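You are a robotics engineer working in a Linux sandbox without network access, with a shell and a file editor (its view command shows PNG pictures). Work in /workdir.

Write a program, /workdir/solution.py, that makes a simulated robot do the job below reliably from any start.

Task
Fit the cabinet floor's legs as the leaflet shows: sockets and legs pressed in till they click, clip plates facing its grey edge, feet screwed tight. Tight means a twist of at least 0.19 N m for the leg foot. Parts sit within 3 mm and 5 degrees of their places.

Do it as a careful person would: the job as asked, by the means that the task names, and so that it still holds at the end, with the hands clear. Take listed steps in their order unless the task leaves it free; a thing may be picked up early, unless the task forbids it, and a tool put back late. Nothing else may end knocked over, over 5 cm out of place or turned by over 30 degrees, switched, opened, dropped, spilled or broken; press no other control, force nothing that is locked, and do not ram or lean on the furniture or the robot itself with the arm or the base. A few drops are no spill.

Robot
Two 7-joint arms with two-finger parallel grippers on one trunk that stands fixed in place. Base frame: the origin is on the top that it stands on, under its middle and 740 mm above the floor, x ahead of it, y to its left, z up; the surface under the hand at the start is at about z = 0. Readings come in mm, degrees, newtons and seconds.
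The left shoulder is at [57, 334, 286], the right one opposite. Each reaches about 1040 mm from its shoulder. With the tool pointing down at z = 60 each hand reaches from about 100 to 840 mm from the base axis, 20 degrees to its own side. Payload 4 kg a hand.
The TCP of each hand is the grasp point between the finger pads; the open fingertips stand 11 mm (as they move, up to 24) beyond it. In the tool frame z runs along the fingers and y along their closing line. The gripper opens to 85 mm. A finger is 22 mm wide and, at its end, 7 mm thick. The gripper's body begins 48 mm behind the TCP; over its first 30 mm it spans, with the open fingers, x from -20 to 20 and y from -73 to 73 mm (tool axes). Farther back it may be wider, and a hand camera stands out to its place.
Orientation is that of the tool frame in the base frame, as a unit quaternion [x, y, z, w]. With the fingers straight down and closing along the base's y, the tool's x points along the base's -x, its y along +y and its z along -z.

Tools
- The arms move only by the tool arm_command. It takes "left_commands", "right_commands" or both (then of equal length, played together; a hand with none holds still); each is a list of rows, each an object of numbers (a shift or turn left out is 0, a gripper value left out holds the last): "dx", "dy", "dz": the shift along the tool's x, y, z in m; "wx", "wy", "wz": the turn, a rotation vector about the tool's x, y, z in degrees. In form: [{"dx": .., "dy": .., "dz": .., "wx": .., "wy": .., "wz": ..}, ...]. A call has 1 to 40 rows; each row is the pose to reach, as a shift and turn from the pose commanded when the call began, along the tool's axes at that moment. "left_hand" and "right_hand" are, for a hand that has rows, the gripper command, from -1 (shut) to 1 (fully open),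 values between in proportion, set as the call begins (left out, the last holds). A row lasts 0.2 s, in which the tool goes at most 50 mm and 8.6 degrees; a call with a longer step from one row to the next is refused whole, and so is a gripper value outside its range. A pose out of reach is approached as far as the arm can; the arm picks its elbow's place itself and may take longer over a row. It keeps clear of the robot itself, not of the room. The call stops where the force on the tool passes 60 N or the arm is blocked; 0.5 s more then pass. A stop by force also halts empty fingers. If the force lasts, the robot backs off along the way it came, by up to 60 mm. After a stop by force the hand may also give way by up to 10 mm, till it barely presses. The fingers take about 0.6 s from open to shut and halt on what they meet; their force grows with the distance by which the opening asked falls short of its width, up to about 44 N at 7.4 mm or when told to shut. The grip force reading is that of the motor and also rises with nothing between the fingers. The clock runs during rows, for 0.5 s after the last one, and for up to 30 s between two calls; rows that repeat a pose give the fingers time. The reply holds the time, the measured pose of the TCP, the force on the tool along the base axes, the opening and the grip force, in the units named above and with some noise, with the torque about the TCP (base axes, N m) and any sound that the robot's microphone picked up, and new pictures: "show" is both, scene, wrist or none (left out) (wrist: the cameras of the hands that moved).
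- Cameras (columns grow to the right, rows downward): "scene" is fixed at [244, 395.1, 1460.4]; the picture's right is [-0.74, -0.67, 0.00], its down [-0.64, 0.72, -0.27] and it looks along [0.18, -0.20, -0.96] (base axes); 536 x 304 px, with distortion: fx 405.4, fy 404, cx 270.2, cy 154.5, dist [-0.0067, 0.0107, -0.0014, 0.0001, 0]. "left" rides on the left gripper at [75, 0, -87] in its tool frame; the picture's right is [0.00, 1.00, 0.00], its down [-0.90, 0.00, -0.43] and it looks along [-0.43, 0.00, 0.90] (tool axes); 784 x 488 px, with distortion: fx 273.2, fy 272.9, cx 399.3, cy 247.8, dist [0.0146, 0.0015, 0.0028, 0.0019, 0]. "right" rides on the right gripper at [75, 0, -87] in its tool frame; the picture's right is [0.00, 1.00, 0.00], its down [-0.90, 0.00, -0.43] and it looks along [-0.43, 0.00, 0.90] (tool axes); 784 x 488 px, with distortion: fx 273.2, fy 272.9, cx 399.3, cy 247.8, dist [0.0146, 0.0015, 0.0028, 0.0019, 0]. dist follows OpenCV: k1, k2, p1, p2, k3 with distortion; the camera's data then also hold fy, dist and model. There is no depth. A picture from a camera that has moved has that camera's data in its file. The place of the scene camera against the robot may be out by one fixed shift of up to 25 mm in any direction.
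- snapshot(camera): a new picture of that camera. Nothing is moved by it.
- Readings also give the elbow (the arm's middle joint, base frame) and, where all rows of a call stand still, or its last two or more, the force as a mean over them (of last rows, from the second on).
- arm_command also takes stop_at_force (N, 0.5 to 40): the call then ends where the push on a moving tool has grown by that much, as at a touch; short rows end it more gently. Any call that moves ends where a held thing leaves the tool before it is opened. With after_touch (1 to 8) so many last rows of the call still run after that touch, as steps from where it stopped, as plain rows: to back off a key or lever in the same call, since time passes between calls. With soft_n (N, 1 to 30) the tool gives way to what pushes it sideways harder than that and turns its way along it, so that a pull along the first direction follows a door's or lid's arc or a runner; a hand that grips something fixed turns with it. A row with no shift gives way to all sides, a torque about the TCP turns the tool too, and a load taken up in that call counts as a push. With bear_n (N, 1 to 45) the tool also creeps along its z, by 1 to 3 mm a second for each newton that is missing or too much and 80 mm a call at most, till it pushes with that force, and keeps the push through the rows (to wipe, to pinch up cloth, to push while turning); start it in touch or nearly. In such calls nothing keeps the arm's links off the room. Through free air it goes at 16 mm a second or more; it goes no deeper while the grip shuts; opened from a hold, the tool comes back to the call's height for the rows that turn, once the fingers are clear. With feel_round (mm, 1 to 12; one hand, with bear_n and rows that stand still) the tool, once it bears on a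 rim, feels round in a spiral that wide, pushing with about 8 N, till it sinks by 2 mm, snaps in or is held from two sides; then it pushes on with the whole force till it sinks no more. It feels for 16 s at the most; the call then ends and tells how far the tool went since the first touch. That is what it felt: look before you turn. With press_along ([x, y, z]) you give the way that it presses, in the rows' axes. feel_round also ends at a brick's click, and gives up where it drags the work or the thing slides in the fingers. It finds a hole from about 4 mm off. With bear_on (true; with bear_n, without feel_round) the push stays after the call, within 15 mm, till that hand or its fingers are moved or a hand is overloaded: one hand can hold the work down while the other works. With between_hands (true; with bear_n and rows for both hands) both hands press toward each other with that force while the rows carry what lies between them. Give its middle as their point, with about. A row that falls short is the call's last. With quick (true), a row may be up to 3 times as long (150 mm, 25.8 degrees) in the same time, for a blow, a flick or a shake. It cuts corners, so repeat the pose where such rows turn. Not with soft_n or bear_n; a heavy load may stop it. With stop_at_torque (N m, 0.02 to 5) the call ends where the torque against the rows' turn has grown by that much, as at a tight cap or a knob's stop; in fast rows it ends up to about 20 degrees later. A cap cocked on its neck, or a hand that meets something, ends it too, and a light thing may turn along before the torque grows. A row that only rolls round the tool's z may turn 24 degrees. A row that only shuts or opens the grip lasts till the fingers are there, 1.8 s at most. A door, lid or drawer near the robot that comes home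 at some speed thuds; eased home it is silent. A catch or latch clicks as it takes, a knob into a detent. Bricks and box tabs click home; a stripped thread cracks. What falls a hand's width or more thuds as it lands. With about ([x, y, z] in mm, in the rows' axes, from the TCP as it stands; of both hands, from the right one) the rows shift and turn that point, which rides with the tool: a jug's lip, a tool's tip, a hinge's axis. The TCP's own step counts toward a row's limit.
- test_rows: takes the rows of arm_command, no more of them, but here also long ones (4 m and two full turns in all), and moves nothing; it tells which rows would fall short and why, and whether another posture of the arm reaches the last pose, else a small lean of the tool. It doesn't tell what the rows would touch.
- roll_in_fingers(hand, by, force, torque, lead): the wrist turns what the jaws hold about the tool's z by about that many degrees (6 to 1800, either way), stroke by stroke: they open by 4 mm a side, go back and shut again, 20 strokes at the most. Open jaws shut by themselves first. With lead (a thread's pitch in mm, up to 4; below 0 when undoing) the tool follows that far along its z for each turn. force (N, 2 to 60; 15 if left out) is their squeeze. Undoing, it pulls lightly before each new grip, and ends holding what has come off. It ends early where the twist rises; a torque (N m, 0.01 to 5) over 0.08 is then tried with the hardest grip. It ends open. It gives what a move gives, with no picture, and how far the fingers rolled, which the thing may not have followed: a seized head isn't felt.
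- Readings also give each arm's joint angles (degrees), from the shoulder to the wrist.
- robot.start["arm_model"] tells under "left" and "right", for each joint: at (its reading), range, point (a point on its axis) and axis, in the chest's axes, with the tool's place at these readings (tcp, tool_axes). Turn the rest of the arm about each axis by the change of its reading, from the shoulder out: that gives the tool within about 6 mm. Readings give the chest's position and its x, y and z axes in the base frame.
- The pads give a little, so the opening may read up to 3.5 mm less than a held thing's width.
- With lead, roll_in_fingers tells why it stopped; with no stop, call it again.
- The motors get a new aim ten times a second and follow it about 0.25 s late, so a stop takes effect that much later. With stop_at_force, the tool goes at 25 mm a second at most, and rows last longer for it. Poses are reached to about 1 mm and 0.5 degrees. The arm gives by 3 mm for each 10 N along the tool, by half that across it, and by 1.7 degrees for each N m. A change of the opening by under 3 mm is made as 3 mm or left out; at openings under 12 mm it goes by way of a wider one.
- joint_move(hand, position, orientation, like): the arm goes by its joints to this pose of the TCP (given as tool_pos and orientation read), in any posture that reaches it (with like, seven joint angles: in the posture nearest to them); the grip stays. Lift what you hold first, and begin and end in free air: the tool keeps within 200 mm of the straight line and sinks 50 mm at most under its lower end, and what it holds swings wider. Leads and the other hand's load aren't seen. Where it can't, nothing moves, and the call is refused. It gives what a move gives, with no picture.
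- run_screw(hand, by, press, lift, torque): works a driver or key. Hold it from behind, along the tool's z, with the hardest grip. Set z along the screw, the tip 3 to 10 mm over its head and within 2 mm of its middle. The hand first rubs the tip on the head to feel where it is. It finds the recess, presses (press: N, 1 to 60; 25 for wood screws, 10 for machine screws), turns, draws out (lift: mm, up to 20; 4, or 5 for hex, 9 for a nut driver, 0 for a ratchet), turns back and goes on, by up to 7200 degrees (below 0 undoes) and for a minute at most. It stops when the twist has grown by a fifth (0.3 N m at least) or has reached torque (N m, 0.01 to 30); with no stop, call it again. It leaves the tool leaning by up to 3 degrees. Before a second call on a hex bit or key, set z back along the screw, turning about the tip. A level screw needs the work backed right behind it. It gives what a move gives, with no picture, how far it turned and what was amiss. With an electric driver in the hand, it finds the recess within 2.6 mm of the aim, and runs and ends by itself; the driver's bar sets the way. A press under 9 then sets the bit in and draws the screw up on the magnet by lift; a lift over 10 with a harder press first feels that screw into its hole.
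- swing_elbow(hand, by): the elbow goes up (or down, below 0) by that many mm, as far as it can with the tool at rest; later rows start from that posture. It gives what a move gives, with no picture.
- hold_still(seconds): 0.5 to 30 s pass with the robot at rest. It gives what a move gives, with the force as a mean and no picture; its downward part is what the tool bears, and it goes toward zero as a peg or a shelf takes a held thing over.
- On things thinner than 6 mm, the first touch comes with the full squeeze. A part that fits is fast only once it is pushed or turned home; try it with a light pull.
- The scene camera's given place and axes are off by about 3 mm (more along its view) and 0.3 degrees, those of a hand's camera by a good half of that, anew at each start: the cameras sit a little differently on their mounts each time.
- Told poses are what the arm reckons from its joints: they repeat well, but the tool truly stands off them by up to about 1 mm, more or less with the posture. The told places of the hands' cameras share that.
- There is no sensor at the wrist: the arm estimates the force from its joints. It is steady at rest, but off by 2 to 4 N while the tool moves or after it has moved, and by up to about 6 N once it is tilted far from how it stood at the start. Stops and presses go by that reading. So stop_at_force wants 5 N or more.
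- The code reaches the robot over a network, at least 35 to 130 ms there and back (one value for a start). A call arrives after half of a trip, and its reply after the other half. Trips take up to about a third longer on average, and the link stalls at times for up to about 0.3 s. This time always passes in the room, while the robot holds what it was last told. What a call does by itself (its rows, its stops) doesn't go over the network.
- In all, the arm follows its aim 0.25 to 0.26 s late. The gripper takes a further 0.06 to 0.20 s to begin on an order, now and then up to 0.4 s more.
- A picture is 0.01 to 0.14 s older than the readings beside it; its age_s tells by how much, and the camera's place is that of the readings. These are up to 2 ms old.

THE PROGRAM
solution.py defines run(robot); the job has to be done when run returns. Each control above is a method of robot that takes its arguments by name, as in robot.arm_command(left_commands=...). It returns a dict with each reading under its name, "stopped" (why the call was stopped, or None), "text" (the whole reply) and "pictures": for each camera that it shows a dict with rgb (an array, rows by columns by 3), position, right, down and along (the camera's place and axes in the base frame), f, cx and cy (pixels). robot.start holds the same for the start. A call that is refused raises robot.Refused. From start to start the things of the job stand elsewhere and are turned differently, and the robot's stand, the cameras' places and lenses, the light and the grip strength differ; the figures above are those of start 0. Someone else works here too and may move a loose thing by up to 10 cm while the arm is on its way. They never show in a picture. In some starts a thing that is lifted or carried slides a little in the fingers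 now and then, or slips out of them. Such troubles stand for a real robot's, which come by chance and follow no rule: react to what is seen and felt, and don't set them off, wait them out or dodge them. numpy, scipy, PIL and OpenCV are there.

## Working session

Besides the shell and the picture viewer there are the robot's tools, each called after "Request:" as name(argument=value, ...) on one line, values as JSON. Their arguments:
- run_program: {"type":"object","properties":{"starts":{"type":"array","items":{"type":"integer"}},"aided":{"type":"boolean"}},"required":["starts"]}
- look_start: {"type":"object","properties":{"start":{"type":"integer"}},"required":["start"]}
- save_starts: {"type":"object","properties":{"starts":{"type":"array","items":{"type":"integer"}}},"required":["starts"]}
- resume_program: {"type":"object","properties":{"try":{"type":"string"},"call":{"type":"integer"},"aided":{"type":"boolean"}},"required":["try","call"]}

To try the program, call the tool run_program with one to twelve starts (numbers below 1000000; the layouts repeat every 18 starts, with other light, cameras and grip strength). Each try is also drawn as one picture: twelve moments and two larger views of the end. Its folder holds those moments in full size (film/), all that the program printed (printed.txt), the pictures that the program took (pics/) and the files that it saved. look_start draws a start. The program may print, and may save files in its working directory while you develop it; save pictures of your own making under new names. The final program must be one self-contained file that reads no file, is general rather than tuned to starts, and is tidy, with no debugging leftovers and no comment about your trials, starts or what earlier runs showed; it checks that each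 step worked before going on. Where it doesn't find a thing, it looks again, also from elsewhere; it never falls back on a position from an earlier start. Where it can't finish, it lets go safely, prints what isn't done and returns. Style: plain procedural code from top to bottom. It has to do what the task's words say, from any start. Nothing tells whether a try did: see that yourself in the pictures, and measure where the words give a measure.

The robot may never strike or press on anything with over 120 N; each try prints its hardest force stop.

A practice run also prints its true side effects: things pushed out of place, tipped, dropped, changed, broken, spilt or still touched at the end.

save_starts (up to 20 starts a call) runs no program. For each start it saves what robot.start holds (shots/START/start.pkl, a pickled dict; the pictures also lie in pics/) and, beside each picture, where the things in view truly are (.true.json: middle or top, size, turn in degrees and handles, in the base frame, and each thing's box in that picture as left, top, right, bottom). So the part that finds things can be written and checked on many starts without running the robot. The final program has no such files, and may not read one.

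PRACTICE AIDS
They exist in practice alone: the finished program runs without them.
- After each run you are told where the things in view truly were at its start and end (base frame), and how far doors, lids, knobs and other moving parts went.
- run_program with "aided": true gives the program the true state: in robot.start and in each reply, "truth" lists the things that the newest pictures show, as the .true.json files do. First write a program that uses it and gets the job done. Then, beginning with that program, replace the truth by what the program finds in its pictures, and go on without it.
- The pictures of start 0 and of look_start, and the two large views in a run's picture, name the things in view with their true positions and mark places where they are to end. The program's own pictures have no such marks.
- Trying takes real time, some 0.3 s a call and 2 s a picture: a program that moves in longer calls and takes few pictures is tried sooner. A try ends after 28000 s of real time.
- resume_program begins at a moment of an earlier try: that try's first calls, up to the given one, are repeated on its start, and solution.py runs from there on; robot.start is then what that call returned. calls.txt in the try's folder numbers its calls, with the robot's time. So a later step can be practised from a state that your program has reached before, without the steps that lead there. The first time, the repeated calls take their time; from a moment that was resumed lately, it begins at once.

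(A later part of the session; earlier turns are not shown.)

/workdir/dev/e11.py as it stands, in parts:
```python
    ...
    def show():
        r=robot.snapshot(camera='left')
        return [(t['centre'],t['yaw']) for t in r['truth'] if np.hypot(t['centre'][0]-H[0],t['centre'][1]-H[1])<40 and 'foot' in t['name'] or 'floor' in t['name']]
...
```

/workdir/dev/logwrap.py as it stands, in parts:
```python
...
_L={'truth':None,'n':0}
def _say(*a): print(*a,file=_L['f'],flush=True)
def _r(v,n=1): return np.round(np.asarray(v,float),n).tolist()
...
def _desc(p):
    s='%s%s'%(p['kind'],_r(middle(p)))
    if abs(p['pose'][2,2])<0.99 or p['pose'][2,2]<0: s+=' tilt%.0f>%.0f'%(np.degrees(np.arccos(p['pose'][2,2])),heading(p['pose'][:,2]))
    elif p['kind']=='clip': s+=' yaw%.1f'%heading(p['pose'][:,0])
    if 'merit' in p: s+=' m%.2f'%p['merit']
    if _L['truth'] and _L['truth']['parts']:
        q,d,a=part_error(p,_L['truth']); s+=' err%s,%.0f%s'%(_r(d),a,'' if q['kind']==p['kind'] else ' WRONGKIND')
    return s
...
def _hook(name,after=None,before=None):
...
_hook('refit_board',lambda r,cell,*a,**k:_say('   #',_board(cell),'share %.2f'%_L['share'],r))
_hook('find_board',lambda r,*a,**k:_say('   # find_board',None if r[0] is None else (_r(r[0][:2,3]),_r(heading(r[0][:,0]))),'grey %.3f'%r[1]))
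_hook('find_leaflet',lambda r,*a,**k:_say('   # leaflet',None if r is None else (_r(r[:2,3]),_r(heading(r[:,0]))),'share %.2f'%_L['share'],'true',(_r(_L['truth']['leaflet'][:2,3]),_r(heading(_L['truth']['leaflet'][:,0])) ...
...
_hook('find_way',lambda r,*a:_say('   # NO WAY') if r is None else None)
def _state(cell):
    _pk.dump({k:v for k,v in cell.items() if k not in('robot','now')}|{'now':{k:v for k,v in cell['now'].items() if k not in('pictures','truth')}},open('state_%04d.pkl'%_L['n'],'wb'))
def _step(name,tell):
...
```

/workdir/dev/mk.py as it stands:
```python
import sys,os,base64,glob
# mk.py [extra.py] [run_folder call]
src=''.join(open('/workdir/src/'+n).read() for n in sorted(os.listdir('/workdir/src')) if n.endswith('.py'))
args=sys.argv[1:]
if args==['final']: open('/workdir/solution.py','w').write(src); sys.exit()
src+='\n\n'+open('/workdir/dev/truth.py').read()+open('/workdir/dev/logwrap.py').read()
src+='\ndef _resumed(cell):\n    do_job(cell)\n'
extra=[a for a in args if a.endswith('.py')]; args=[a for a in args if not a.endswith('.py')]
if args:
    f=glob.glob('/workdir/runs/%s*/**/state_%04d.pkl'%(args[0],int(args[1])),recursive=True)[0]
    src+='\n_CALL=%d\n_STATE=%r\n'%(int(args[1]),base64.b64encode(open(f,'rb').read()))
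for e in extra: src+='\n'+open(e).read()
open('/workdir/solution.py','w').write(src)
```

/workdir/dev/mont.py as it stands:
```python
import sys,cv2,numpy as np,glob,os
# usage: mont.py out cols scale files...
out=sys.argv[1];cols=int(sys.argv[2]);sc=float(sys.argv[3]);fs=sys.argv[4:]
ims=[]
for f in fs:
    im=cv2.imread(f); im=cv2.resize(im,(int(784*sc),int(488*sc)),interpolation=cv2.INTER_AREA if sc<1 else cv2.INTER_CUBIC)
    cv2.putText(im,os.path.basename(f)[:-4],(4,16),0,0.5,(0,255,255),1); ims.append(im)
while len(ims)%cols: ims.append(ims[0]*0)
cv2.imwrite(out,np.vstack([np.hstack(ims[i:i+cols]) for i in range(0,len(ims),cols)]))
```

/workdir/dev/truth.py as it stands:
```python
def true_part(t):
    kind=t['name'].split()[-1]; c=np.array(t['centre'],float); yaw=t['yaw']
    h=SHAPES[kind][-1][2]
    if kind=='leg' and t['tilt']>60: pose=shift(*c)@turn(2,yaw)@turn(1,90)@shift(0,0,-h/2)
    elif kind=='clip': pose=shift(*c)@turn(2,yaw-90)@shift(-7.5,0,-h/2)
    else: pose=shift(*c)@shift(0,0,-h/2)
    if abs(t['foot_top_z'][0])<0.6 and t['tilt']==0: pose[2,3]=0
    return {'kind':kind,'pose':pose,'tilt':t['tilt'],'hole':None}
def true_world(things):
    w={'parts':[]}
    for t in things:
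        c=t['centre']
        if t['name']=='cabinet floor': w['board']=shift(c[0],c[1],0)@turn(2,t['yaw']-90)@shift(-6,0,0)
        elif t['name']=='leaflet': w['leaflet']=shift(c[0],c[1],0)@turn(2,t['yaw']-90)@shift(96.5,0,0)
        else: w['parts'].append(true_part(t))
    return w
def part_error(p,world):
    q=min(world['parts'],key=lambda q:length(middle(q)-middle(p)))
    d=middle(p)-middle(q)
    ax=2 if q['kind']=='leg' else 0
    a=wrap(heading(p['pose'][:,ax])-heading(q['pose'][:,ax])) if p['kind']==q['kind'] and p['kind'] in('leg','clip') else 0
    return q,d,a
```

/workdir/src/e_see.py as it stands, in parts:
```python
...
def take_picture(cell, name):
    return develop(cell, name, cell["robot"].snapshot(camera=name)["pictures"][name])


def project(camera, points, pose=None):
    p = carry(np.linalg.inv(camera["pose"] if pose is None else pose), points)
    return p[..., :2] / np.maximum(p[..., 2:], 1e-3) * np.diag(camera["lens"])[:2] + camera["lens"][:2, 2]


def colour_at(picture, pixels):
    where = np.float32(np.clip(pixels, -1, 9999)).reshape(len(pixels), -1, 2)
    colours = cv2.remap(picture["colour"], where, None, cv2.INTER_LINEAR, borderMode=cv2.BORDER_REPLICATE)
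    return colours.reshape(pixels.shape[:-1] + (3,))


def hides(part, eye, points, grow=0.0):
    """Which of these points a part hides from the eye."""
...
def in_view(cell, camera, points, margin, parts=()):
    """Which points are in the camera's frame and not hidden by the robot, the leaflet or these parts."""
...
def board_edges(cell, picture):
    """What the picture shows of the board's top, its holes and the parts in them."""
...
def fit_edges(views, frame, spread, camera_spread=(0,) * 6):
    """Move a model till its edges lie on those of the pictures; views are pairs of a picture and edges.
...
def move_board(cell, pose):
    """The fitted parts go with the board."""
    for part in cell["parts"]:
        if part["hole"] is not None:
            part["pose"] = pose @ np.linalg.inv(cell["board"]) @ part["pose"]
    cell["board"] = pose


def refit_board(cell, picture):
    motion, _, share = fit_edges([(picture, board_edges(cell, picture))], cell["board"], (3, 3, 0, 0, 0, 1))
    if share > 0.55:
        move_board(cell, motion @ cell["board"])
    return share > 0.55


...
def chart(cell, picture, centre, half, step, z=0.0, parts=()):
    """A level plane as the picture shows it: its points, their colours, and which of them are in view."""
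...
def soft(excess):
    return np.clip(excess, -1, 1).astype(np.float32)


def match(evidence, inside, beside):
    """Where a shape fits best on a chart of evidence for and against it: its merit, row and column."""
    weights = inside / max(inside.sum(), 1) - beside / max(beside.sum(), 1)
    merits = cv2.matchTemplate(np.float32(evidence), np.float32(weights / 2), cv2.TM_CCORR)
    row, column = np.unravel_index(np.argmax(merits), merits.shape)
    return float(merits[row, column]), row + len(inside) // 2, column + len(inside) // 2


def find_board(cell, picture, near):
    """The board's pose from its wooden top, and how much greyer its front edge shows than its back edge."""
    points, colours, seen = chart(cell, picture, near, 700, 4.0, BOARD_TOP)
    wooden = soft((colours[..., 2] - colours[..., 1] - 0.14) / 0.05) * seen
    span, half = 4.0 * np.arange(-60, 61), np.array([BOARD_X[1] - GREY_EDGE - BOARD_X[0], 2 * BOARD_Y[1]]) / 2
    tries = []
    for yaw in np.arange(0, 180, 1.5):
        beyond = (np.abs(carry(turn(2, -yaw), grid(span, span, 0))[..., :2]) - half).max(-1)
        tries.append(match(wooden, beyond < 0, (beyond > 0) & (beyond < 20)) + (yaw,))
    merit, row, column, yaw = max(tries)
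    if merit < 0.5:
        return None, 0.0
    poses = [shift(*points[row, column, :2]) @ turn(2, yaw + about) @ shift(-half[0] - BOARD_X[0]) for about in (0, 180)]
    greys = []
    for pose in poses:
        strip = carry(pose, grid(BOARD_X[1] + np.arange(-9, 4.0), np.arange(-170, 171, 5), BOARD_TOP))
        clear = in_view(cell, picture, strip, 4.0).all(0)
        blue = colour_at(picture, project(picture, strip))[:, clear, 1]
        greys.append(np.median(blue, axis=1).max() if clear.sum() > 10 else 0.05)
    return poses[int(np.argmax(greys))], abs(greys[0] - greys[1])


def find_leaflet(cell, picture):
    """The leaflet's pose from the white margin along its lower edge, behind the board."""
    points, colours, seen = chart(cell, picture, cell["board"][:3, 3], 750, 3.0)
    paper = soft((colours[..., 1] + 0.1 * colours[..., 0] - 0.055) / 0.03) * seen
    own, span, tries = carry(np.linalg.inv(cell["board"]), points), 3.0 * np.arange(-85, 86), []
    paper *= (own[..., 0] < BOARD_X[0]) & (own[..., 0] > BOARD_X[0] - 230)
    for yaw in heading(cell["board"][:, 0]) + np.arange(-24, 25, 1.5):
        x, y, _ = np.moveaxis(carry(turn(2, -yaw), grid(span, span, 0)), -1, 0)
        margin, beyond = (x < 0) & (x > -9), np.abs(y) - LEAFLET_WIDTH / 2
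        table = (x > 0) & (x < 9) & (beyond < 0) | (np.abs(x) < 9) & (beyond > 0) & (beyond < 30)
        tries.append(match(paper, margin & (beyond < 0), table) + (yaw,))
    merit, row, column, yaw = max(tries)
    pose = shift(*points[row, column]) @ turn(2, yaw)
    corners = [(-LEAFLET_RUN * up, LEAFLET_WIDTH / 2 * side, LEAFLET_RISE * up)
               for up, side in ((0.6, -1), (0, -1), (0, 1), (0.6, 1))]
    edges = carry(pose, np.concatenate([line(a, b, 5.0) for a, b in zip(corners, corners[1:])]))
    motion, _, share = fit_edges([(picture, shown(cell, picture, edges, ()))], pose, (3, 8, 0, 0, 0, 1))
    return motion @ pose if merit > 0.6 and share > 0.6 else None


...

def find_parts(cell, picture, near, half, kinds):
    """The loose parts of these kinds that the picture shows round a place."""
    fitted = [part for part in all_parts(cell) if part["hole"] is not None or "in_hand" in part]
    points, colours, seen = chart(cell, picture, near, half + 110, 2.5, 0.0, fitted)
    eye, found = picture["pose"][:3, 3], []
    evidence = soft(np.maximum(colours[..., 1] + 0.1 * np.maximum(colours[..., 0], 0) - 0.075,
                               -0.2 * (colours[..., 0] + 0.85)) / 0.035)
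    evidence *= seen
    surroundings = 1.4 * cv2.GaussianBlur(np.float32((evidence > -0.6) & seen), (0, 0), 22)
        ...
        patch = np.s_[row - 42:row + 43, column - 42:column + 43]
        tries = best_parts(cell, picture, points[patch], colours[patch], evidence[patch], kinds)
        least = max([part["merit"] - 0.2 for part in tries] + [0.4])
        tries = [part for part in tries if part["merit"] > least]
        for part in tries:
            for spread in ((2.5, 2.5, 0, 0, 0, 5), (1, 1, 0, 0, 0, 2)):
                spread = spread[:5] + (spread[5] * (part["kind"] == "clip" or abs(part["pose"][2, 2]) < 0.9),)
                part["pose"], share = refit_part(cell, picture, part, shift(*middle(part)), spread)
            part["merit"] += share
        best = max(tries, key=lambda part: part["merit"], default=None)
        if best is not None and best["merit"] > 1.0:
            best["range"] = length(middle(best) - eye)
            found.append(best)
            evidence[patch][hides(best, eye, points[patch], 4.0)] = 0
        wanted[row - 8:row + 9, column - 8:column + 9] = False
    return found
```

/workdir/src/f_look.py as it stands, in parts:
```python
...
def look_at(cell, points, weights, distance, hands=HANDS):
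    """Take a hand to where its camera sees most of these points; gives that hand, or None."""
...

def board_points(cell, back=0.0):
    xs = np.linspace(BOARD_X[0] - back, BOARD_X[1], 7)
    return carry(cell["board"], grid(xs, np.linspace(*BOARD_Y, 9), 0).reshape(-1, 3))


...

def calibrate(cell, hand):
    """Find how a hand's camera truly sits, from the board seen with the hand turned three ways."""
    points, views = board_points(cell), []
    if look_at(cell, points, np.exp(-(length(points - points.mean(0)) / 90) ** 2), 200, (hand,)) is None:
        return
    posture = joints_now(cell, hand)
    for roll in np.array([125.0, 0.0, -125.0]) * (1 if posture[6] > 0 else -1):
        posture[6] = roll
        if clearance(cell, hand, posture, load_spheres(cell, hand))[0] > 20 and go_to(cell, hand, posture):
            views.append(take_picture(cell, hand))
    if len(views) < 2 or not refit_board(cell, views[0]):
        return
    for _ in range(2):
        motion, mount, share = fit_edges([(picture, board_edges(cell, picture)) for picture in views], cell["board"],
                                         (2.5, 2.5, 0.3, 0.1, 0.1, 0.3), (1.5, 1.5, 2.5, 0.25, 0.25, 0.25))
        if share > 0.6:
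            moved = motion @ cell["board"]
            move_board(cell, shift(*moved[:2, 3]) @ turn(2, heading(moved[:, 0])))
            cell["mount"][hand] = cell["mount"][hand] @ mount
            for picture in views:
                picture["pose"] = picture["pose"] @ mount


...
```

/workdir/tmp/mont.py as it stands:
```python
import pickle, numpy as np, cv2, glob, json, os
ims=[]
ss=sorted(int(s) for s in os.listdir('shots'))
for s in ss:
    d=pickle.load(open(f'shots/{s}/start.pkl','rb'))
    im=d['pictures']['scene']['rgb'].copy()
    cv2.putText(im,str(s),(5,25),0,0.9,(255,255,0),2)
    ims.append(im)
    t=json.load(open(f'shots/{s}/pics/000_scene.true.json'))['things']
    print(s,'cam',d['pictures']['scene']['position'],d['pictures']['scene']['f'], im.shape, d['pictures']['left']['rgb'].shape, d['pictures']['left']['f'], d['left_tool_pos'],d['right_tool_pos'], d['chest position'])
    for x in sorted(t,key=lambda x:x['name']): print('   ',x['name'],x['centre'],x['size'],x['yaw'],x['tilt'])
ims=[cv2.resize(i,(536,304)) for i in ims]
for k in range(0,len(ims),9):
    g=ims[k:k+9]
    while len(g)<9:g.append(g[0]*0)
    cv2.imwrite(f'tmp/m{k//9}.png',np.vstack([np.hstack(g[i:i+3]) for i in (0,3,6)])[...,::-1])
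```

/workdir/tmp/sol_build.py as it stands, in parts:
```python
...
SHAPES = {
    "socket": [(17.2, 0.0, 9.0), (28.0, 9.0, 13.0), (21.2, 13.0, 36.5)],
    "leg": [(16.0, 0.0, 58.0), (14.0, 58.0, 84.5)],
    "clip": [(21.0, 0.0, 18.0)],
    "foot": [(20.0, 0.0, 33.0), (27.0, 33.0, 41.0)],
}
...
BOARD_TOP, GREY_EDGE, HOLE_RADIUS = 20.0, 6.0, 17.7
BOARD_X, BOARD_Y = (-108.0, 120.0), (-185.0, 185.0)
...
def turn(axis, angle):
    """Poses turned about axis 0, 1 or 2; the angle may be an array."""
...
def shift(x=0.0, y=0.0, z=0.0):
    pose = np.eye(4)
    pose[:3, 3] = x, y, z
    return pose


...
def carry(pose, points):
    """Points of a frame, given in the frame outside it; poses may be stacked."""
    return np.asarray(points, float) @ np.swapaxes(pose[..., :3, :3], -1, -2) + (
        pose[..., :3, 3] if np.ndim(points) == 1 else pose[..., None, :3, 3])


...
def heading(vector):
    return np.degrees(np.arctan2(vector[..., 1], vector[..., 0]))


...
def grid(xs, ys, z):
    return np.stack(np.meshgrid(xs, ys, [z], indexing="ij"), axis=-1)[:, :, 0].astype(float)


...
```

```bash
cd /workdir; ls runs/019_start1 runs/019_start1/pics; cat runs/019_start1/log.txt | cut -c1-230
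```

```text
runs/019_start1:
calls.txt
film
film.png
log.txt
pics
printed.txt
solution.py
state_0036.pkl

runs/019_start1/pics:
000_left.json
000_left.png
000_right.json
000_right.png
000_scene.json
000_scene.png
003_scene.json
003_scene.png
008_left.json
008_left.png
010_left.json
010_left.png
012_left.json
012_left.png
015_left.json
015_left.png
017_left.json
017_left.png
024_left.json
024_left.png
028_left.json
028_left.png
032_left.json
032_left.png
038_right.json
038_right.png
042_right.json
042_right.png
046_right.json
046_right.png
050_right.json
050_right.png
056_left.json
056_left.png
059_left.json
059_left.png
063_left.json
063_left.png
069_right.json
069_right.png
075_right.json
075_right.png
080_right.json
080_right.png
1 t1 arm_c l n=2 to=[0.0, 0.0, -34.2, 0.0, 0.0, 0.0] -> [422.0, 182.8, 360.5] F [0.9, -1.2, -1.2] Tz -0.03 gap 85.2 q [-7, 14, -38, 84, 8, 85, 149]  
2 t2 arm_c r n=1 to=[0.0, 0.0, -16.0, 0.0, 0.0, 0.0] -> [474.0, -266.8, 360.2] F [0.5, -0.6, -0.2] Tz -0.02 gap 85.2 q [-35, 30, -74, 78, 29, 92, 144]  
3 snap scene
   # find_board ([265.0, 150.0], 0.0) grey 0.002
4 t7 joint l  -> [361.5, 159.8, 372.9] F [-0.7, 0.2, -0.8] Tz 0.07 gap 85.2 q [14, 6, -20, 89, 4, 87, 63]  
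5 t12 joint l  -> [302.0, 151.3, 390.3] F [-1.2, -1.0, -1.0] Tz 0.04 gap 85.2 q [39, -2, 3, 93, 0, 89, -23]  
6 snap left
   # find_board ([268.0, 150.0], 180.0) grey 0.064
   # board [265.7, 150.8] 179.93 err[2.7, 0.8],-0.1 share 1.00 True
   # board [265.7, 150.8] 179.93 err[2.7, 0.8],-0.1 share 1.00 True
   # leaflet None share 0.96 true ([506.6, 66.4], 178.0)
7 t15 joint l  -> [266.4, 85.6, 389.2] F [0.8, 0.0, -0.6] Tz -0.03 gap 85.2 q [47, 2, -6, 90, 3, 90, -48] OFFPOSTURE[52.0, 1.0, 0.0, 90.0, 3.0, 90.0, -47.0] 
8 snap left
   # find_board ([268.7, 150.8], 180.0) grey 0.057
   # board [265.8, 150.9] 179.94 err[2.8, 0.9],-0.1 share 1.00 True
   # board [265.8, 150.9] 179.94 err[2.8, 0.9],-0.1 share 1.00 True
   # leaflet None share 0.04 true ([506.6, 66.4], 178.0)
9 t17 joint l  -> [320.5, 82.5, 387.1] F [-1.1, -0.4, -2.0] Tz 0.09 gap 85.2 q [38, 8, 0, 84, -6, 91, -39]  
10 snap left
   # find_board ([268.8, 150.9], 180.0) grey 0.044
   # board [265.5, 151.0] 179.95 err[2.5, 1.0],-0.1 share 1.00 True
   # board [265.5, 151.0] 179.95 err[2.5, 1.0],-0.1 share 1.00 True
   # leaflet None share 0.09 true ([506.6, 66.4], 178.0)
11 t19 joint l  -> [349.6, 97.7, 389.9] F [0.0, -1.1, -0.8] Tz 0.02 gap 85.2 q [39, 8, 1, 82, 0, 90, -47]  
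12 snap left
   # find_board ([268.5, 151.0], 180.0) grey 0.040
   # board [265.6, 151.2] 179.94 err[2.6, 1.2],-0.1 share 1.00 True
   # board [265.6, 151.2] 179.94 err[2.6, 1.2],-0.1 share 1.00 True
13 t21 joint l  -> [306.8, 176.2, 390.2] F [-0.3, -1.1, -0.9] Tz 0.04 gap 85.2 q [35, -4, 3, 95, 1, 88, -35]  
14 snap left
   # find_board ([268.6, 151.2], 180.0) grey 0.071
   # board [265.7, 151.2] 179.95 err[2.7, 1.2],-0.1 share 1.00 True
   # board [265.7, 151.2] 179.95 err[2.7, 1.2],-0.1 share 1.00 True
   # leaflet ([509.1, 65.0], 178.3) share 0.97 true ([506.6, 66.4], 178.0)
   #   seen clip[356.5, 464.1, 9.0] yaw-108.5 m1.29 err[2.2, 2.0, 0.0],-0
   #   seen socket[175.5, 426.1, 18.2] m1.50 err[2.5, 1.1, 0.0],0
   #   seen foot[109.6, -159.6, 20.5] m1.49 err[0.6, 0.4, 0.0],0
   #   seen foot[426.6, 126.9, 20.5] m1.65 err[-1.4, 3.9, 2.2],0 WRONGKIND
   #   seen foot[161.5, -319.4, 20.5] m1.66 err[1.5, 1.6, 0.0],0
   #   seen socket[161.2, 533.7, 18.2] m1.29 err[1.2, 1.7, 0.0],0
   #   seen clip[287.3, 535.9, 9.0] yaw127.6 m1.27 err[2.8, 1.0, 0.0],2
   #   seen foot[423.4, -267.0, 20.5] m1.66 err[0.4, 2.0, 0.0],0
   #   seen socket[-7.8, 242.0, 18.2] m1.46 err[4.2, 1.0, 0.0],0
   #   seen foot[345.9, -150.8, 20.5] m1.51 err[0.9, 1.2, 0.0],0
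   #   seen leg[239.0, -235.8, 16.0] tilt90>-158 m1.48 err[2.0, 2.2, 0.0],-175
   #   seen leg[452.8, 16.8, 16.0] tilt90>-97 m1.66 err[1.8, 0.8, 0.0],-1
   #   seen leg[343.4, -326.0, 16.0] tilt90>107 m1.70 err[0.4, 2.0, 0.0],-1
   #   seen leg[284.7, -119.7, 16.0] tilt90>-83 m1.74 err[1.7, 2.3, 0.0],-1
15 t30 joint l  -> [239.4, 541.6, 395.6] F [-0.2, -0.9, -1.5] Tz 0.05 gap 85.2 q [-47, -5, 3, 95, 0, 90, -34]  
16 t34 joint r  -> [239.5, -541.7, 394.9] F [0.6, 0.1, 0.5] Tz -0.05 gap 85.2 q [-51, -5, -1, 95, 0, 90, 144]  
17 t40 joint l  -> [330.3, 260.6, 182.9] F [0.4, -1.2, -0.6] Tz 0.03 gap 85.2 q [-5, 18, 0, 117, -19, 64, -126]  
18 t40 joint l  -> [330.2, 260.7, 183.0] F [0.3, -0.5, -0.2] Tz -0.01 gap 85.2 q [-6, 18, 0, 117, -19, 64, -125]  
19 snap left
20 t44 joint l  -> [330.3, 261.0, 182.7] F [-0.1, -1.6, -1.0] Tz -0.04 gap 85.2 q [-5, 18, 0, 117, -19, 64, -63]  
21 t48 joint l  -> [330.7, 260.8, 182.9] F [0.3, -2.6, 0.2] Tz 0.04 gap 85.2 q [-6, 18, -1, 117, -19, 64, 0]  
22 snap left
23 t52 joint l  -> [330.7, 260.5, 182.9] F [-0.2, -1.3, -0.8] Tz 0.1 gap 85.2 q [-6, 18, -2, 117, -19, 64, 62]  
24 t56 joint l  -> [330.6, 260.7, 182.8] F [0.5, -1.8, 1.0] Tz 0.05 gap 85.2 q [-7, 18, -2, 117, -19, 63, 125]  
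25 snap left
   # board [262.3, 149.3] 179.92 err[-0.7, -0.7],-0.1 share 0.98 True
   # mount left [0.72, 1.09, -0.38] [-0.0, 0.15, -0.25] share 0.99 board [264.0, 149.8] -179.78 err[1.0, -0.2],0.2
26 t59 joint l  -> [239.3, 542.3, 396.1] F [0.4, -0.5, -1.5] Tz 0.03 gap 85.2 q [-47, -5, 3, 95, 0, 90, 125]  
27 t62 joint r  -> [474.0, -300.2, 312.2] F [-1.4, -0.6, 1.5] Tz -0.06 gap 85.2 q [-5, 20, 0, 82, -13, 86, 138]  
28 t65 joint r  -> [369.4, 93.8, 174.0] F [-1.2, 0.2, 2.2] Tz -0.04 gap 85.2 q [40, 46, 2, 70, -26, 82, 131]  
29 t66 joint r  -> [369.5, 94.1, 174.0] F [-1.0, 0.6, 1.6] Tz 0.0 gap 85.2 q [40, 46, 1, 69, -26, 82, 125]  
30 snap right
31 t70 joint r  -> [369.7, 94.7, 174.0] F [-2.0, 0.3, 2.0] Tz 0.03 gap 85.2 q [40, 46, 0, 69, -25, 82, 62]  
32 t74 joint r  -> [369.5, 94.3, 174.4] F [-1.9, 0.2, 0.6] Tz 0.0 gap 85.2 q [40, 46, 2, 69, -26, 82, 0]  
33 snap right
34 t78 joint r  -> [368.9, 94.1, 174.9] F [-1.2, 0.6, 2.1] Tz 0.05 gap 85.2 q [40, 46, 2, 70, -26, 82, -62]  
35 t82 joint r  -> [369.6, 93.7, 173.9] F [-1.0, -0.7, 1.1] Tz -0.07 gap 85.2 q [40, 46, 2, 70, -26, 82, -125]  
36 snap right
   # board [262.4, 148.9] 179.78 err[-0.6, -1.1],-0.2 share 0.89 True
   # mount right [1.46, 1.47, 1.13] [-0.05, -0.05, -0.13] share 0.98 board [264.6, 148.7] 179.85 err[1.6, -1.3],-0.2
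37 t87 joint r  -> [342.9, -58.1, 286.9] F [-0.6, 0.5, 0.5] Tz 0.15 gap 85.2 q [33, 20, 0, 88, -13, 84, -44]  
38 t92 joint r  -> [269.6, -213.7, 337.5] F [-0.5, 1.5, 1.1] Tz 0.02 gap 85.2 q [25, -5, -2, 106, -1, 85, 38]  
39 snap right
   # board [264.7, 149.1] -179.98 share 1.00 True
   #   seen foot[107.0, -161.1, 20.5] m1.32 err[-2.0, -1.1, 0.0],0
   #   seen foot[158.7, -323.2, 20.5] m1.37 err[-1.3, -2.2, 0.0],0
   #   seen foot[422.2, -270.1, 20.5] m1.60 err[-0.8, -1.1, 0.0],0
   #   seen foot[345.1, -152.8, 20.5] m1.89 err[0.1, -0.8, 0.0],0
   #   seen leg[342.7, -329.5, 16.0] tilt90>107 m1.76 err[-0.3, -1.5, 0.0],-1
   #   seen leg[283.7, -122.9, 16.0] tilt90>-82 m1.73 err[0.7, -0.9, 0.0],0
   #   seen leg[236.7, -239.7, 16.0] tilt90>17 m1.56 err[-0.3, -1.7, 0.0],0
40 t100 joint r  -> [239.5, -541.7, 395.5] F [0.3, 1.1, 1.7] Tz -0.08 gap 85.2 q [-46, -5, 4, 95, 0, 90, 38] OFFPOSTURE[-50.0, -5.0, -0.0, 95.0, -0.0, 90.0, 38.0] 
41 t105 joint l  -> [269.1, 585.9, 371.6] F [0.0, -0.8, 0.3] Tz 0.03 gap 85.2 q [-47, 2, 4, 92, 0, 85, 40]  
42 t110 joint l  -> [295.2, 629.1, 339.8] F [0.5, -1.2, -0.2] Tz 0.01 gap 85.2 q [-52, 10, 0, 90, 0, 80, -44]  
43 snap left
   # board [265.3, 149.6] -179.89 share 0.78 True
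   #   seen clip[356.9, 462.3, 9.0] yaw-112.3 m1.17 err[2.6, 0.1, 0.0],-4
   #   seen socket[174.0, 424.9, 18.2] m1.34 err[1.0, -0.1, 0.0],0
   #   seen socket[160.3, 532.5, 18.2] m1.49 err[0.3, 0.5, 0.0],0
   #   seen clip[287.0, 532.8, 9.0] yaw127.0 m1.14 err[2.6, -2.2, 0.0],1
   #   seen socket[429.3, 124.8, 18.2] m1.20 err[1.3, 1.8, 0.0],0
44 t120 joint l  -> [218.8, 661.1, 332.8] F [1.1, -0.8, -1.1] Tz 0.09 gap 85.2 q [-68, 3, 5, 100, -11, 71, 38] OFFPOSTURE[-73.0, 3.0, 0.0, 100.0, -11.0, 71.0, 38.0] 
45 snap left
   # board [266.4, 149.0] -179.81 share 0.99 True
   #   seen clip[356.2, 462.2, 9.0] yaw-109.3 m1.32 err[1.9, 0.0, 0.0],-1
   #   seen socket[161.0, 532.3, 18.2] m1.49 err[1.0, 0.3, 0.0],0
   #   seen clip[287.8, 532.8, 9.0] yaw127.3 m1.19 err[3.4, -2.1, 0.0],1
   #   seen socket[175.6, 424.7, 18.2] m1.19 err[2.6, -0.3, 0.0],0
   #   seen socket[430.9, 122.3, 18.2] m1.26 err[2.9, -0.7, 0.0],0
46 t129 joint l  -> [368.5, 286.2, 329.9] F [0.4, -1.0, -0.3] Tz 0.07 gap 85.2 q [-14, 2, -14, 101, -8, 79, 57] OFFPOSTURE[1.0, 2.0, 2.0, 102.0, -9.0, 79.0, 57.0] 
47 t133 joint l  -> [103.4, 78.0, 332.3] F [0.4, -0.2, 0.2] Tz 0.06 gap 85.2 q [41, 1, -31, 102, -6, 87, 76] OFFPOSTURE[71.0, 0.0, 0.0, 103.0, -7.0, 87.0, 76.0] 
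48 snap left
   # board [263.8, 149.6] -179.73 err[0.8, -0.4],0.3 share 1.00 True
   #   seen foot[109.7, -160.6, 20.5] m1.45 err[0.7, -0.6, 0.0],0
   #   seen clip[353.5, 464.2, 9.0] yaw-108.8 m1.23 err[-0.8, 2.1, 0.0],-1
   #   seen clip[283.9, 537.4, 9.0] yaw138.1 m1.01 err[-0.5, 2.4, 0.0],12
   #   seen leg[239.2, -238.6, 16.0] tilt90>17 m1.56 err[2.2, -0.6, 0.0],0
   #   seen foot[345.6, -151.4, 20.5] m1.74 err[0.6, 0.6, 0.0],0
   #   seen socket[-12.3, 238.8, 18.2] m1.52 err[-0.3, -2.2, 0.0],0
   #   seen leg[284.5, -121.2, 16.0] tilt90>-81 m1.72 err[1.5, 0.8, 0.0],1
49 t139 joint l  -> [319.3, 260.6, 361.6] F [1.1, -2.0, -0.6] Tz 0.01 gap 85.2 q [10, -2, -1, 99, -3, 88, 75] OFFPOSTURE[-5.0, -2.0, -16.0, 99.0, -3.0, 88.0, 76.0] 
50 t143 joint l  -> [239.8, 542.5, 395.3] F [-0.1, -1.5, -0.7] Tz -0.05 gap 85.2 q [-45, -5, 4, 95, 0, 90, 75] OFFPOSTURE[-50.0, -5.0, 0.0, 95.0, 0.0, 90.0, 76.0] 
51 t148 joint r  -> [487.1, -315.4, 340.2] F [-1.8, -1.0, 1.4] Tz 0.0 gap 85.2 q [0, 16, -2, 82, 1, 82, 119]  
52 snap right
   # board [263.8, 149.6] -179.73 share 0.00 False
   #   seen foot[158.8, -322.0, 20.5] m1.33 err[-1.2, -1.0, 0.0],0
   #   seen foot[421.2, -270.4, 20.5] m1.82 err[-1.8, -1.4, 0.0],0
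   #   seen leg[341.4, -328.9, 16.0] tilt90>108 m1.73 err[-1.6, -0.9, 0.0],-0
53 t157 joint r  -> [231.8, -80.0, 352.9] F [1.6, -0.4, 1.8] Tz -0.01 gap 85.2 q [44, 2, -13, 96, 2, 86, 23] OFFPOSTURE[55.0, 2.0, -2.0, 96.0, 1.0, 86.0, 23.0] 
54 t162 joint r  -> [2.4, -161.1, 344.5] F [1.1, 1.0, 0.5] Tz -0.14 gap 85.2 q [102, -11, -6, 110, 0, 90, -70] OFFPOSTURE[109.0, -11.0, -1.0, 110.0, 1.0, 90.0, -73.0] 
55 t166 joint r  -> [-89.5, -258.0, 327.8] F [0.1, -0.2, 1.0] Tz 0.0 gap 85.2 q [137, -9, -7, 112, -5, 91, -130] OFFPOSTURE[145.0, -9.0, 0.0, 113.0, -5.0, 91.0, -132.0] 
56 snap right
   # board [263.8, 149.6] -179.73 share 0.00 False
   #   seen foot[109.9, -159.5, 20.5] m1.22 err[0.9, 0.5, 0.0],0
57 t174 joint r  -> [2.6, -114.5, 512.2] F [-2.8, 1.4, 0.9] Tz -0.12 gap 85.2 q [112, -29, 1, 94, 5, 88, -99] OFFPOSTURE[119.0, -29.0, 2.0, 94.0, 8.0, 89.0, -103.0] 
58 t179 joint r  -> [114.5, 152.3, 502.9] F [-1.1, -0.1, 2.5] Tz 0.03 gap 85.2 q [89, 9, -1, 65, 10, 84, -25]  
59 t184 joint r  -> [442.3, 270.1, 318.8] F [-0.9, 1.1, 1.7] Tz -0.1 gap 85.2 q [62, 47, 0, 36, 12, 80, 54]  
60 snap right
   # board [263.6, 148.6] 179.81 err[0.6, -1.4],-0.2 share 0.97 True
   #   seen socket[428.3, 121.5, 18.2] m1.37 err[0.3, -1.5, 0.0],0
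ALL [('socket', 4), ('leg', 4), ('clip', 2), ('foot', 4)]
    leg [452.8, 16.8, 16.0] range 496
    foot [345.1, -152.8, 20.5] range 400
    leg [283.7, -122.9, 16.0] range 404
    leg [236.7, -239.7, 16.0] range 420
    clip [356.2, 462.2, 9.0] range 497
    socket [161.0, 532.3, 18.2] range 459
    clip [287.8, 532.8, 9.0] range 457
    socket [175.6, 424.7, 18.2] range 506
    socket [-12.3, 238.8, 18.2] range 464
    foot [158.8, -322.0, 20.5] range 504
    foot [421.2, -270.4, 20.5] range 407
    leg [341.4, -328.9, 16.0] range 431
    foot [109.9, -159.5, 20.5] range 429
    socket [428.3, 121.5, 18.2] range 435
real time 113
```

```bash
cd /workdir; head -20 runs/019_start1/calls.txt; P=runs/019_start1/pics; python3 dev/mont.py tmp/m.png 2 1 $P/008_left.png $P/017_left.png $P/028_left.png $P/080_right.png
```

```text
1 1.0 s arm_command
2 1.7 s arm_command
3 1.8 s snapshot
4 7.4 s joint_move
5 12.4 s joint_move
6 12.5 s snapshot
7 15.2 s joint_move
8 15.2 s snapshot
9 17.3 s joint_move
10 17.3 s snapshot
11 19.2 s joint_move
12 19.2 s snapshot
13 21.3 s joint_move
14 21.4 s snapshot
15 30.2 s joint_move
16 34.2 s joint_move
17 39.7 s joint_move
18 40.5 s joint_move
19 40.5 s snapshot
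20 44.5 s joint_move
```

View /workdir/tmp/m.png

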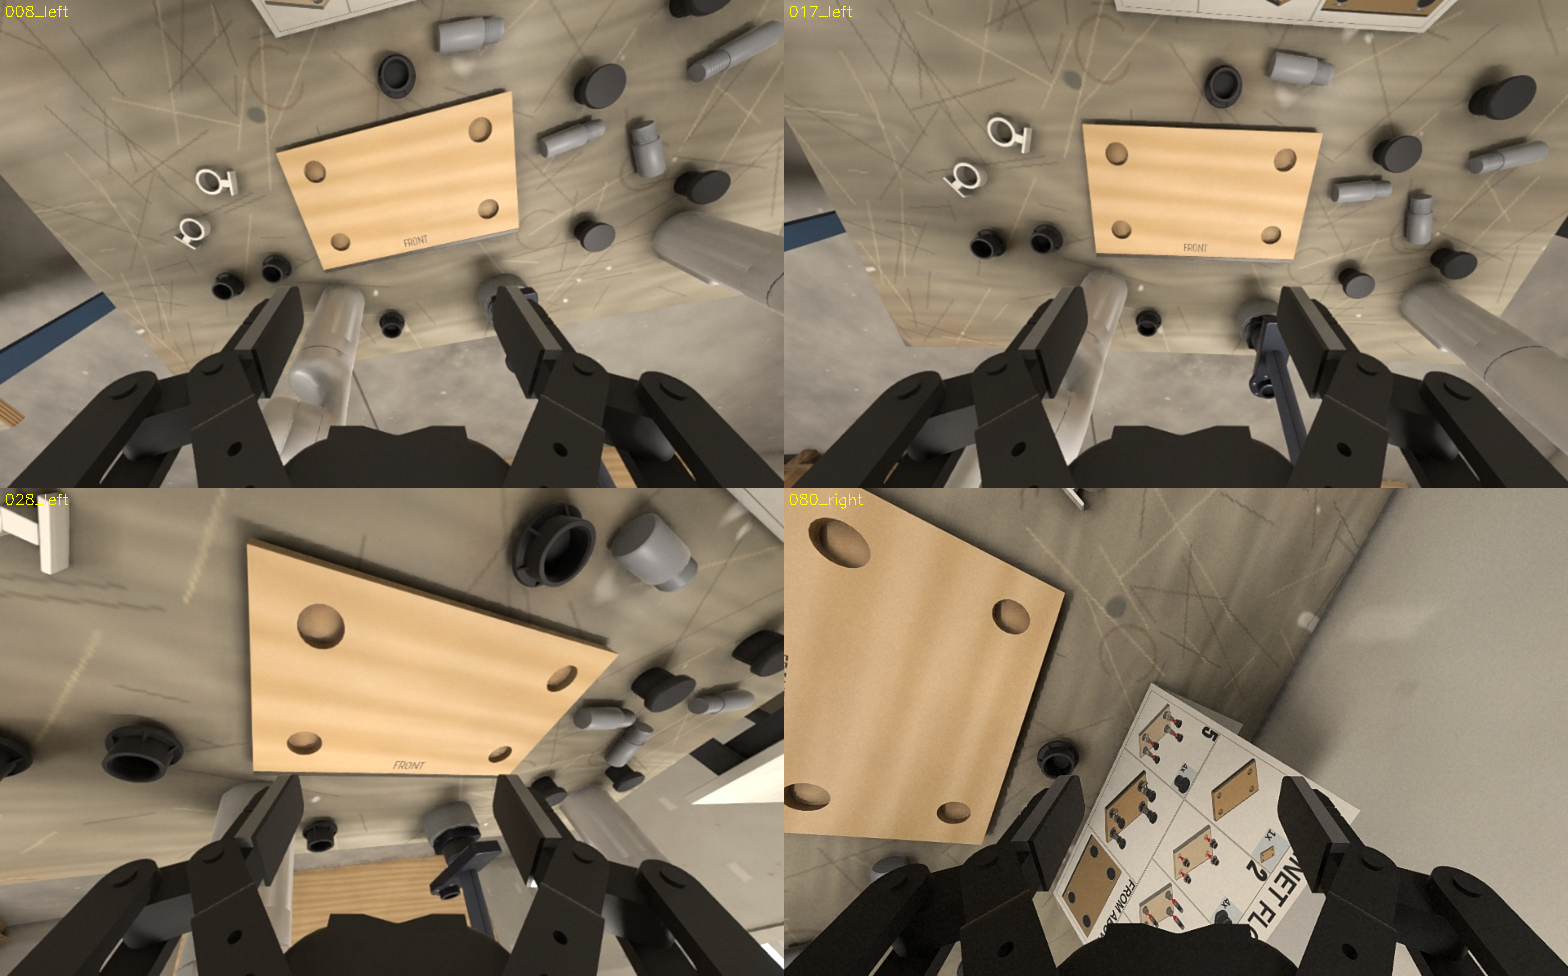

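```bash
cd /workdir; df -h . | tail -1; python3 - <<'E'
p='src/e_see.py'; s=open(p).read()
old=s[s.index('def find_board('):s.index('def find_leaflet(')]
new='''def find_board(cell, picture, near):
    """The board's pose from its wooden top, either way round; nothing if it does not show."""
    points, colours, seen = chart(cell, picture, near, 700, 4.0, BOARD_TOP)
    wooden = soft((colours[..., 2] - colours[..., 1] - 0.14) / 0.05) * seen
    span, half = 4.0 * np.arange(-60, 61), np.array([BOARD_X[1] - GREY_EDGE - BOARD_X[0], 2 * BOARD_Y[1]]) / 2
    tries = []
    for yaw in np.arange(0, 180, 1.5):
        beyond = (np.abs(carry(turn(2, -yaw), grid(span, span, 0))[..., :2]) - half).max(-1)
        tries.append(match(wooden, beyond < 0, (beyond > 0) & (beyond < 20)) + (yaw,))
    merit, row, column, yaw = max(tries)
    return [shift(*points[row, column, :2]) @ turn(2, yaw + about) @ shift(-half[0] - BOARD_X[0])
            for about in (0, 180) if merit > 0.5]


def front_merit(cell, picture, pose):
    """How well the board fits this way round: its holes lie off its middle, and its front edge is grey."""
    trial = dict(cell, board=pose)
    _, _, share = fit_edges([(picture, board_edges(trial, picture))], pose, (3, 3, 0, 0, 0, 1))
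    strip = carry(pose, grid(BOARD_X[1] + np.arange(-9, 4.0), np.arange(-170, 171, 5), BOARD_TOP))
    clear = in_view(cell, picture, strip, 4.0).all(0)
    blue = colour_at(picture, project(picture, strip))[:, clear, 1]
    return share + 2 * (np.median(blue, axis=1).max() if clear.sum() > 10 else 0.05)


'''
s=s.replace(old,new)
s=s.replace('''            part["merit"] += share
''','''            part["merit"] += share - blemish(picture, part)
''')
s=s.replace('''def find_parts(''','''def blemish(picture, part):
    """A foot's sole is plain, unlike a socket seen from above: how far this part's is from that."""
    sole = carry(part["pose"], grid(np.arange(-15, 16, 3), np.arange(-15, 16, 3), SHAPES["foot"][-1][2]).reshape(-1, 3))
    if part["kind"] != "foot" or hides(part, picture["pose"][:3, 3], sole, -0.6).any():
        return 0.0
    return float(np.clip(5 * colour_at(picture, project(picture, sole))[:, 0].std() - 0.3, 0, 0.8))


def find_parts(''')
open(p,'w').write(s)
p='src/f_look.py'; s=open(p).read()
old=s[s.index('def board_points('):s.index('def calibrate(')]
new='''def board_points(cell, back=0.0, side=0.0):
    """Points on the table under the board, and that far behind it and to its sides."""
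    xs, ys = np.arange(BOARD_X[0] - back, BOARD_X[1] + 1, 38), np.linspace(BOARD_Y[0] - side, BOARD_Y[1] + side, 11)
    return carry(cell["board"], grid(xs, ys, 0).reshape(-1, 3))


def locate_board(cell):
    """Find the board from high above, which of its edges is the grey one, and the leaflet behind it.

    Gives the hand that looked and its picture, or nothing.
    """
    front_known = cell["leaflet"] is not None
    if cell["board"] is None:
        cell["board"] = (find_board(cell, take_picture(cell, "scene"), (400, 50)) + [shift(350, 80)])[0]
    for attempt in range(10):
        points = board_points(cell, 230.0 * (front_known and cell["leaflet"] is None), 40.0 + 30 * attempt)
        hand = look_at(cell, points, np.ones(len(points)), 390)
        if hand is None:
            continue
        picture = take_picture(cell, hand)
        poses = find_board(cell, picture, cell["board"][:3, 3])
        if not poses:
            continue
        merits = [pose[:3, 0] @ cell["board"][:3, 0] if front_known else front_merit(cell, picture, pose) for pose in poses]
        move_board(cell, poses[int(np.argmax(merits))])
        if refit_board(cell, picture) and abs(merits[0] - merits[1]) > 0.15:
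            front_known = True
            if cell["leaflet"] is None:
                cell["leaflet"] = find_leaflet(cell, picture)
            if cell["leaflet"] is not None:
                return hand, picture
    return None, None


'''
s=s.replace(old,new)
open(p,'w').write(s)
p='dev/logwrap.py'; s=open(p).read()
i=s.index("_hook('find_board'"); j=s.index('\n',i)
s=s[:i]+"_hook('front_merit',lambda r,cell,picture,pose:_say('   # front',_r(pose[:2,3]),_r(heading(pose[:,0])),'share %.2f merit %.2f'%(_L['share'],r)))\n_hook('blemish',lambda r,picture,part:_say('   #     blemish %.2f'%r,_desc(part)) if r>0 else None)"+s[j:]
s=s.replace("def _state(cell):\n    _pk.dump({k:v for k,v in cell.items() if k not in('robot','now')}|{'now':{k:v for k,v in cell['now'].items() if k not in('pictures','truth')}},open('state_%04d.pkl'%_L['n'],'wb'))",
"def _state(cell,name='state'):\n    _pk.dump({k:v for k,v in cell.items() if k not in('robot','now')}|{'_truth':_L['truth'],'_pic':_L.get('pics'),'now':{k:v for k,v in cell['now'].items() if k not in('pictures','truth')}},open(name+'_%04d.pkl'%_L['n'],'wb'))\n_hook('take_picture',lambda r,cell,name:_state(cell,'snap'))")
open(p,'w').write(s)
E
python3 dev/mk.py
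```

```text
/dev/vda        252G  1.6G   80G   2% /
```

Request:
run_program(starts=[1], aided=true)

```text
start 1: the program ran to its end; ended at 1451 s after 583 calls; force stops 0; side effects: none; picture: runs/020_start1/film.png
truly, at the start (base frame, mm): toe kick clip middle [352.0, 455.0, 9.0], turned -18.0 degrees; toe kick clip middle [280.0, 541.0, 9.0], turned -144.0 degrees; leg socket middle [173.0, 425.0, 18.0], turned -14.0 degrees; cabinet leg middle [283.0, -122.0, 16.0], turned -82.0 degrees; leg foot middle [160.0, -321.0, 21.0], turned -59.0 degrees; leg socket middle [160.0, 532.0, 18.0], turned 30.0 degrees; cabinet leg middle [451.0, 16.0, 16.0], turned -96.0 degrees; leg foot middle [109.0, -160.0, 21.0], turned -123.0 degrees; leg socket middle [428.0, 123.0, 18.0], turned 137.0 degrees; cabinet leg middle [343.0, -328.0, 16.0], turned 108.0 degrees; leg foot middle [423.0, -269.0, 21.0], turned 161.0 degrees; leg socket middle [-12.0, 241.0, 18.0], turned 29.0 degrees; cabinet leg middle [237.0, -238.0, 16.0], turned 17.0 degrees; leg foot middle [345.0, -152.0, 21.0], turned -32.0 degrees; leaflet middle [603.0, 63.0, 133.0], turned -92.0 degrees; cabinet floor middle [257.0, 150.0, 10.0], turned -90.0 degrees
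truly, at the end (base frame, mm): toe kick clip middle [192.0, 17.0, 56.0], turned -92.0 degrees; toe kick clip middle [199.0, 287.0, 56.0], turned -91.0 degrees; leg socket middle [206.0, 287.0, 29.0], turned -27.0 degrees; cabinet leg middle [206.0, 287.0, 67.0], turned -40.0 degrees; leg foot middle [336.0, 284.0, 104.0], turned -165.0 degrees; leg socket middle [329.0, 14.0, 29.0], turned 58.0 degrees; cabinet leg middle [199.0, 17.0, 67.0], turned -32.0 degrees; leg foot middle [206.0, 287.0, 104.0], turned 132.0 degrees; leg socket middle [336.0, 284.0, 29.0], turned 165.0 degrees; cabinet leg middle [336.0, 284.0, 67.0], turned -92.0 degrees; leg foot middle [329.0, 14.0, 104.0], turned -155.0 degrees; leg socket middle [199.0, 17.0, 29.0], turned -78.0 degrees; cabinet leg middle [329.0, 14.0, 67.0], turned -47.0 degrees; leg foot middle [199.0, 17.0, 104.0], turned 27.0 degrees
a foot slipped out of the fingers
done: sockets, legs, clips and feet are fitted
```

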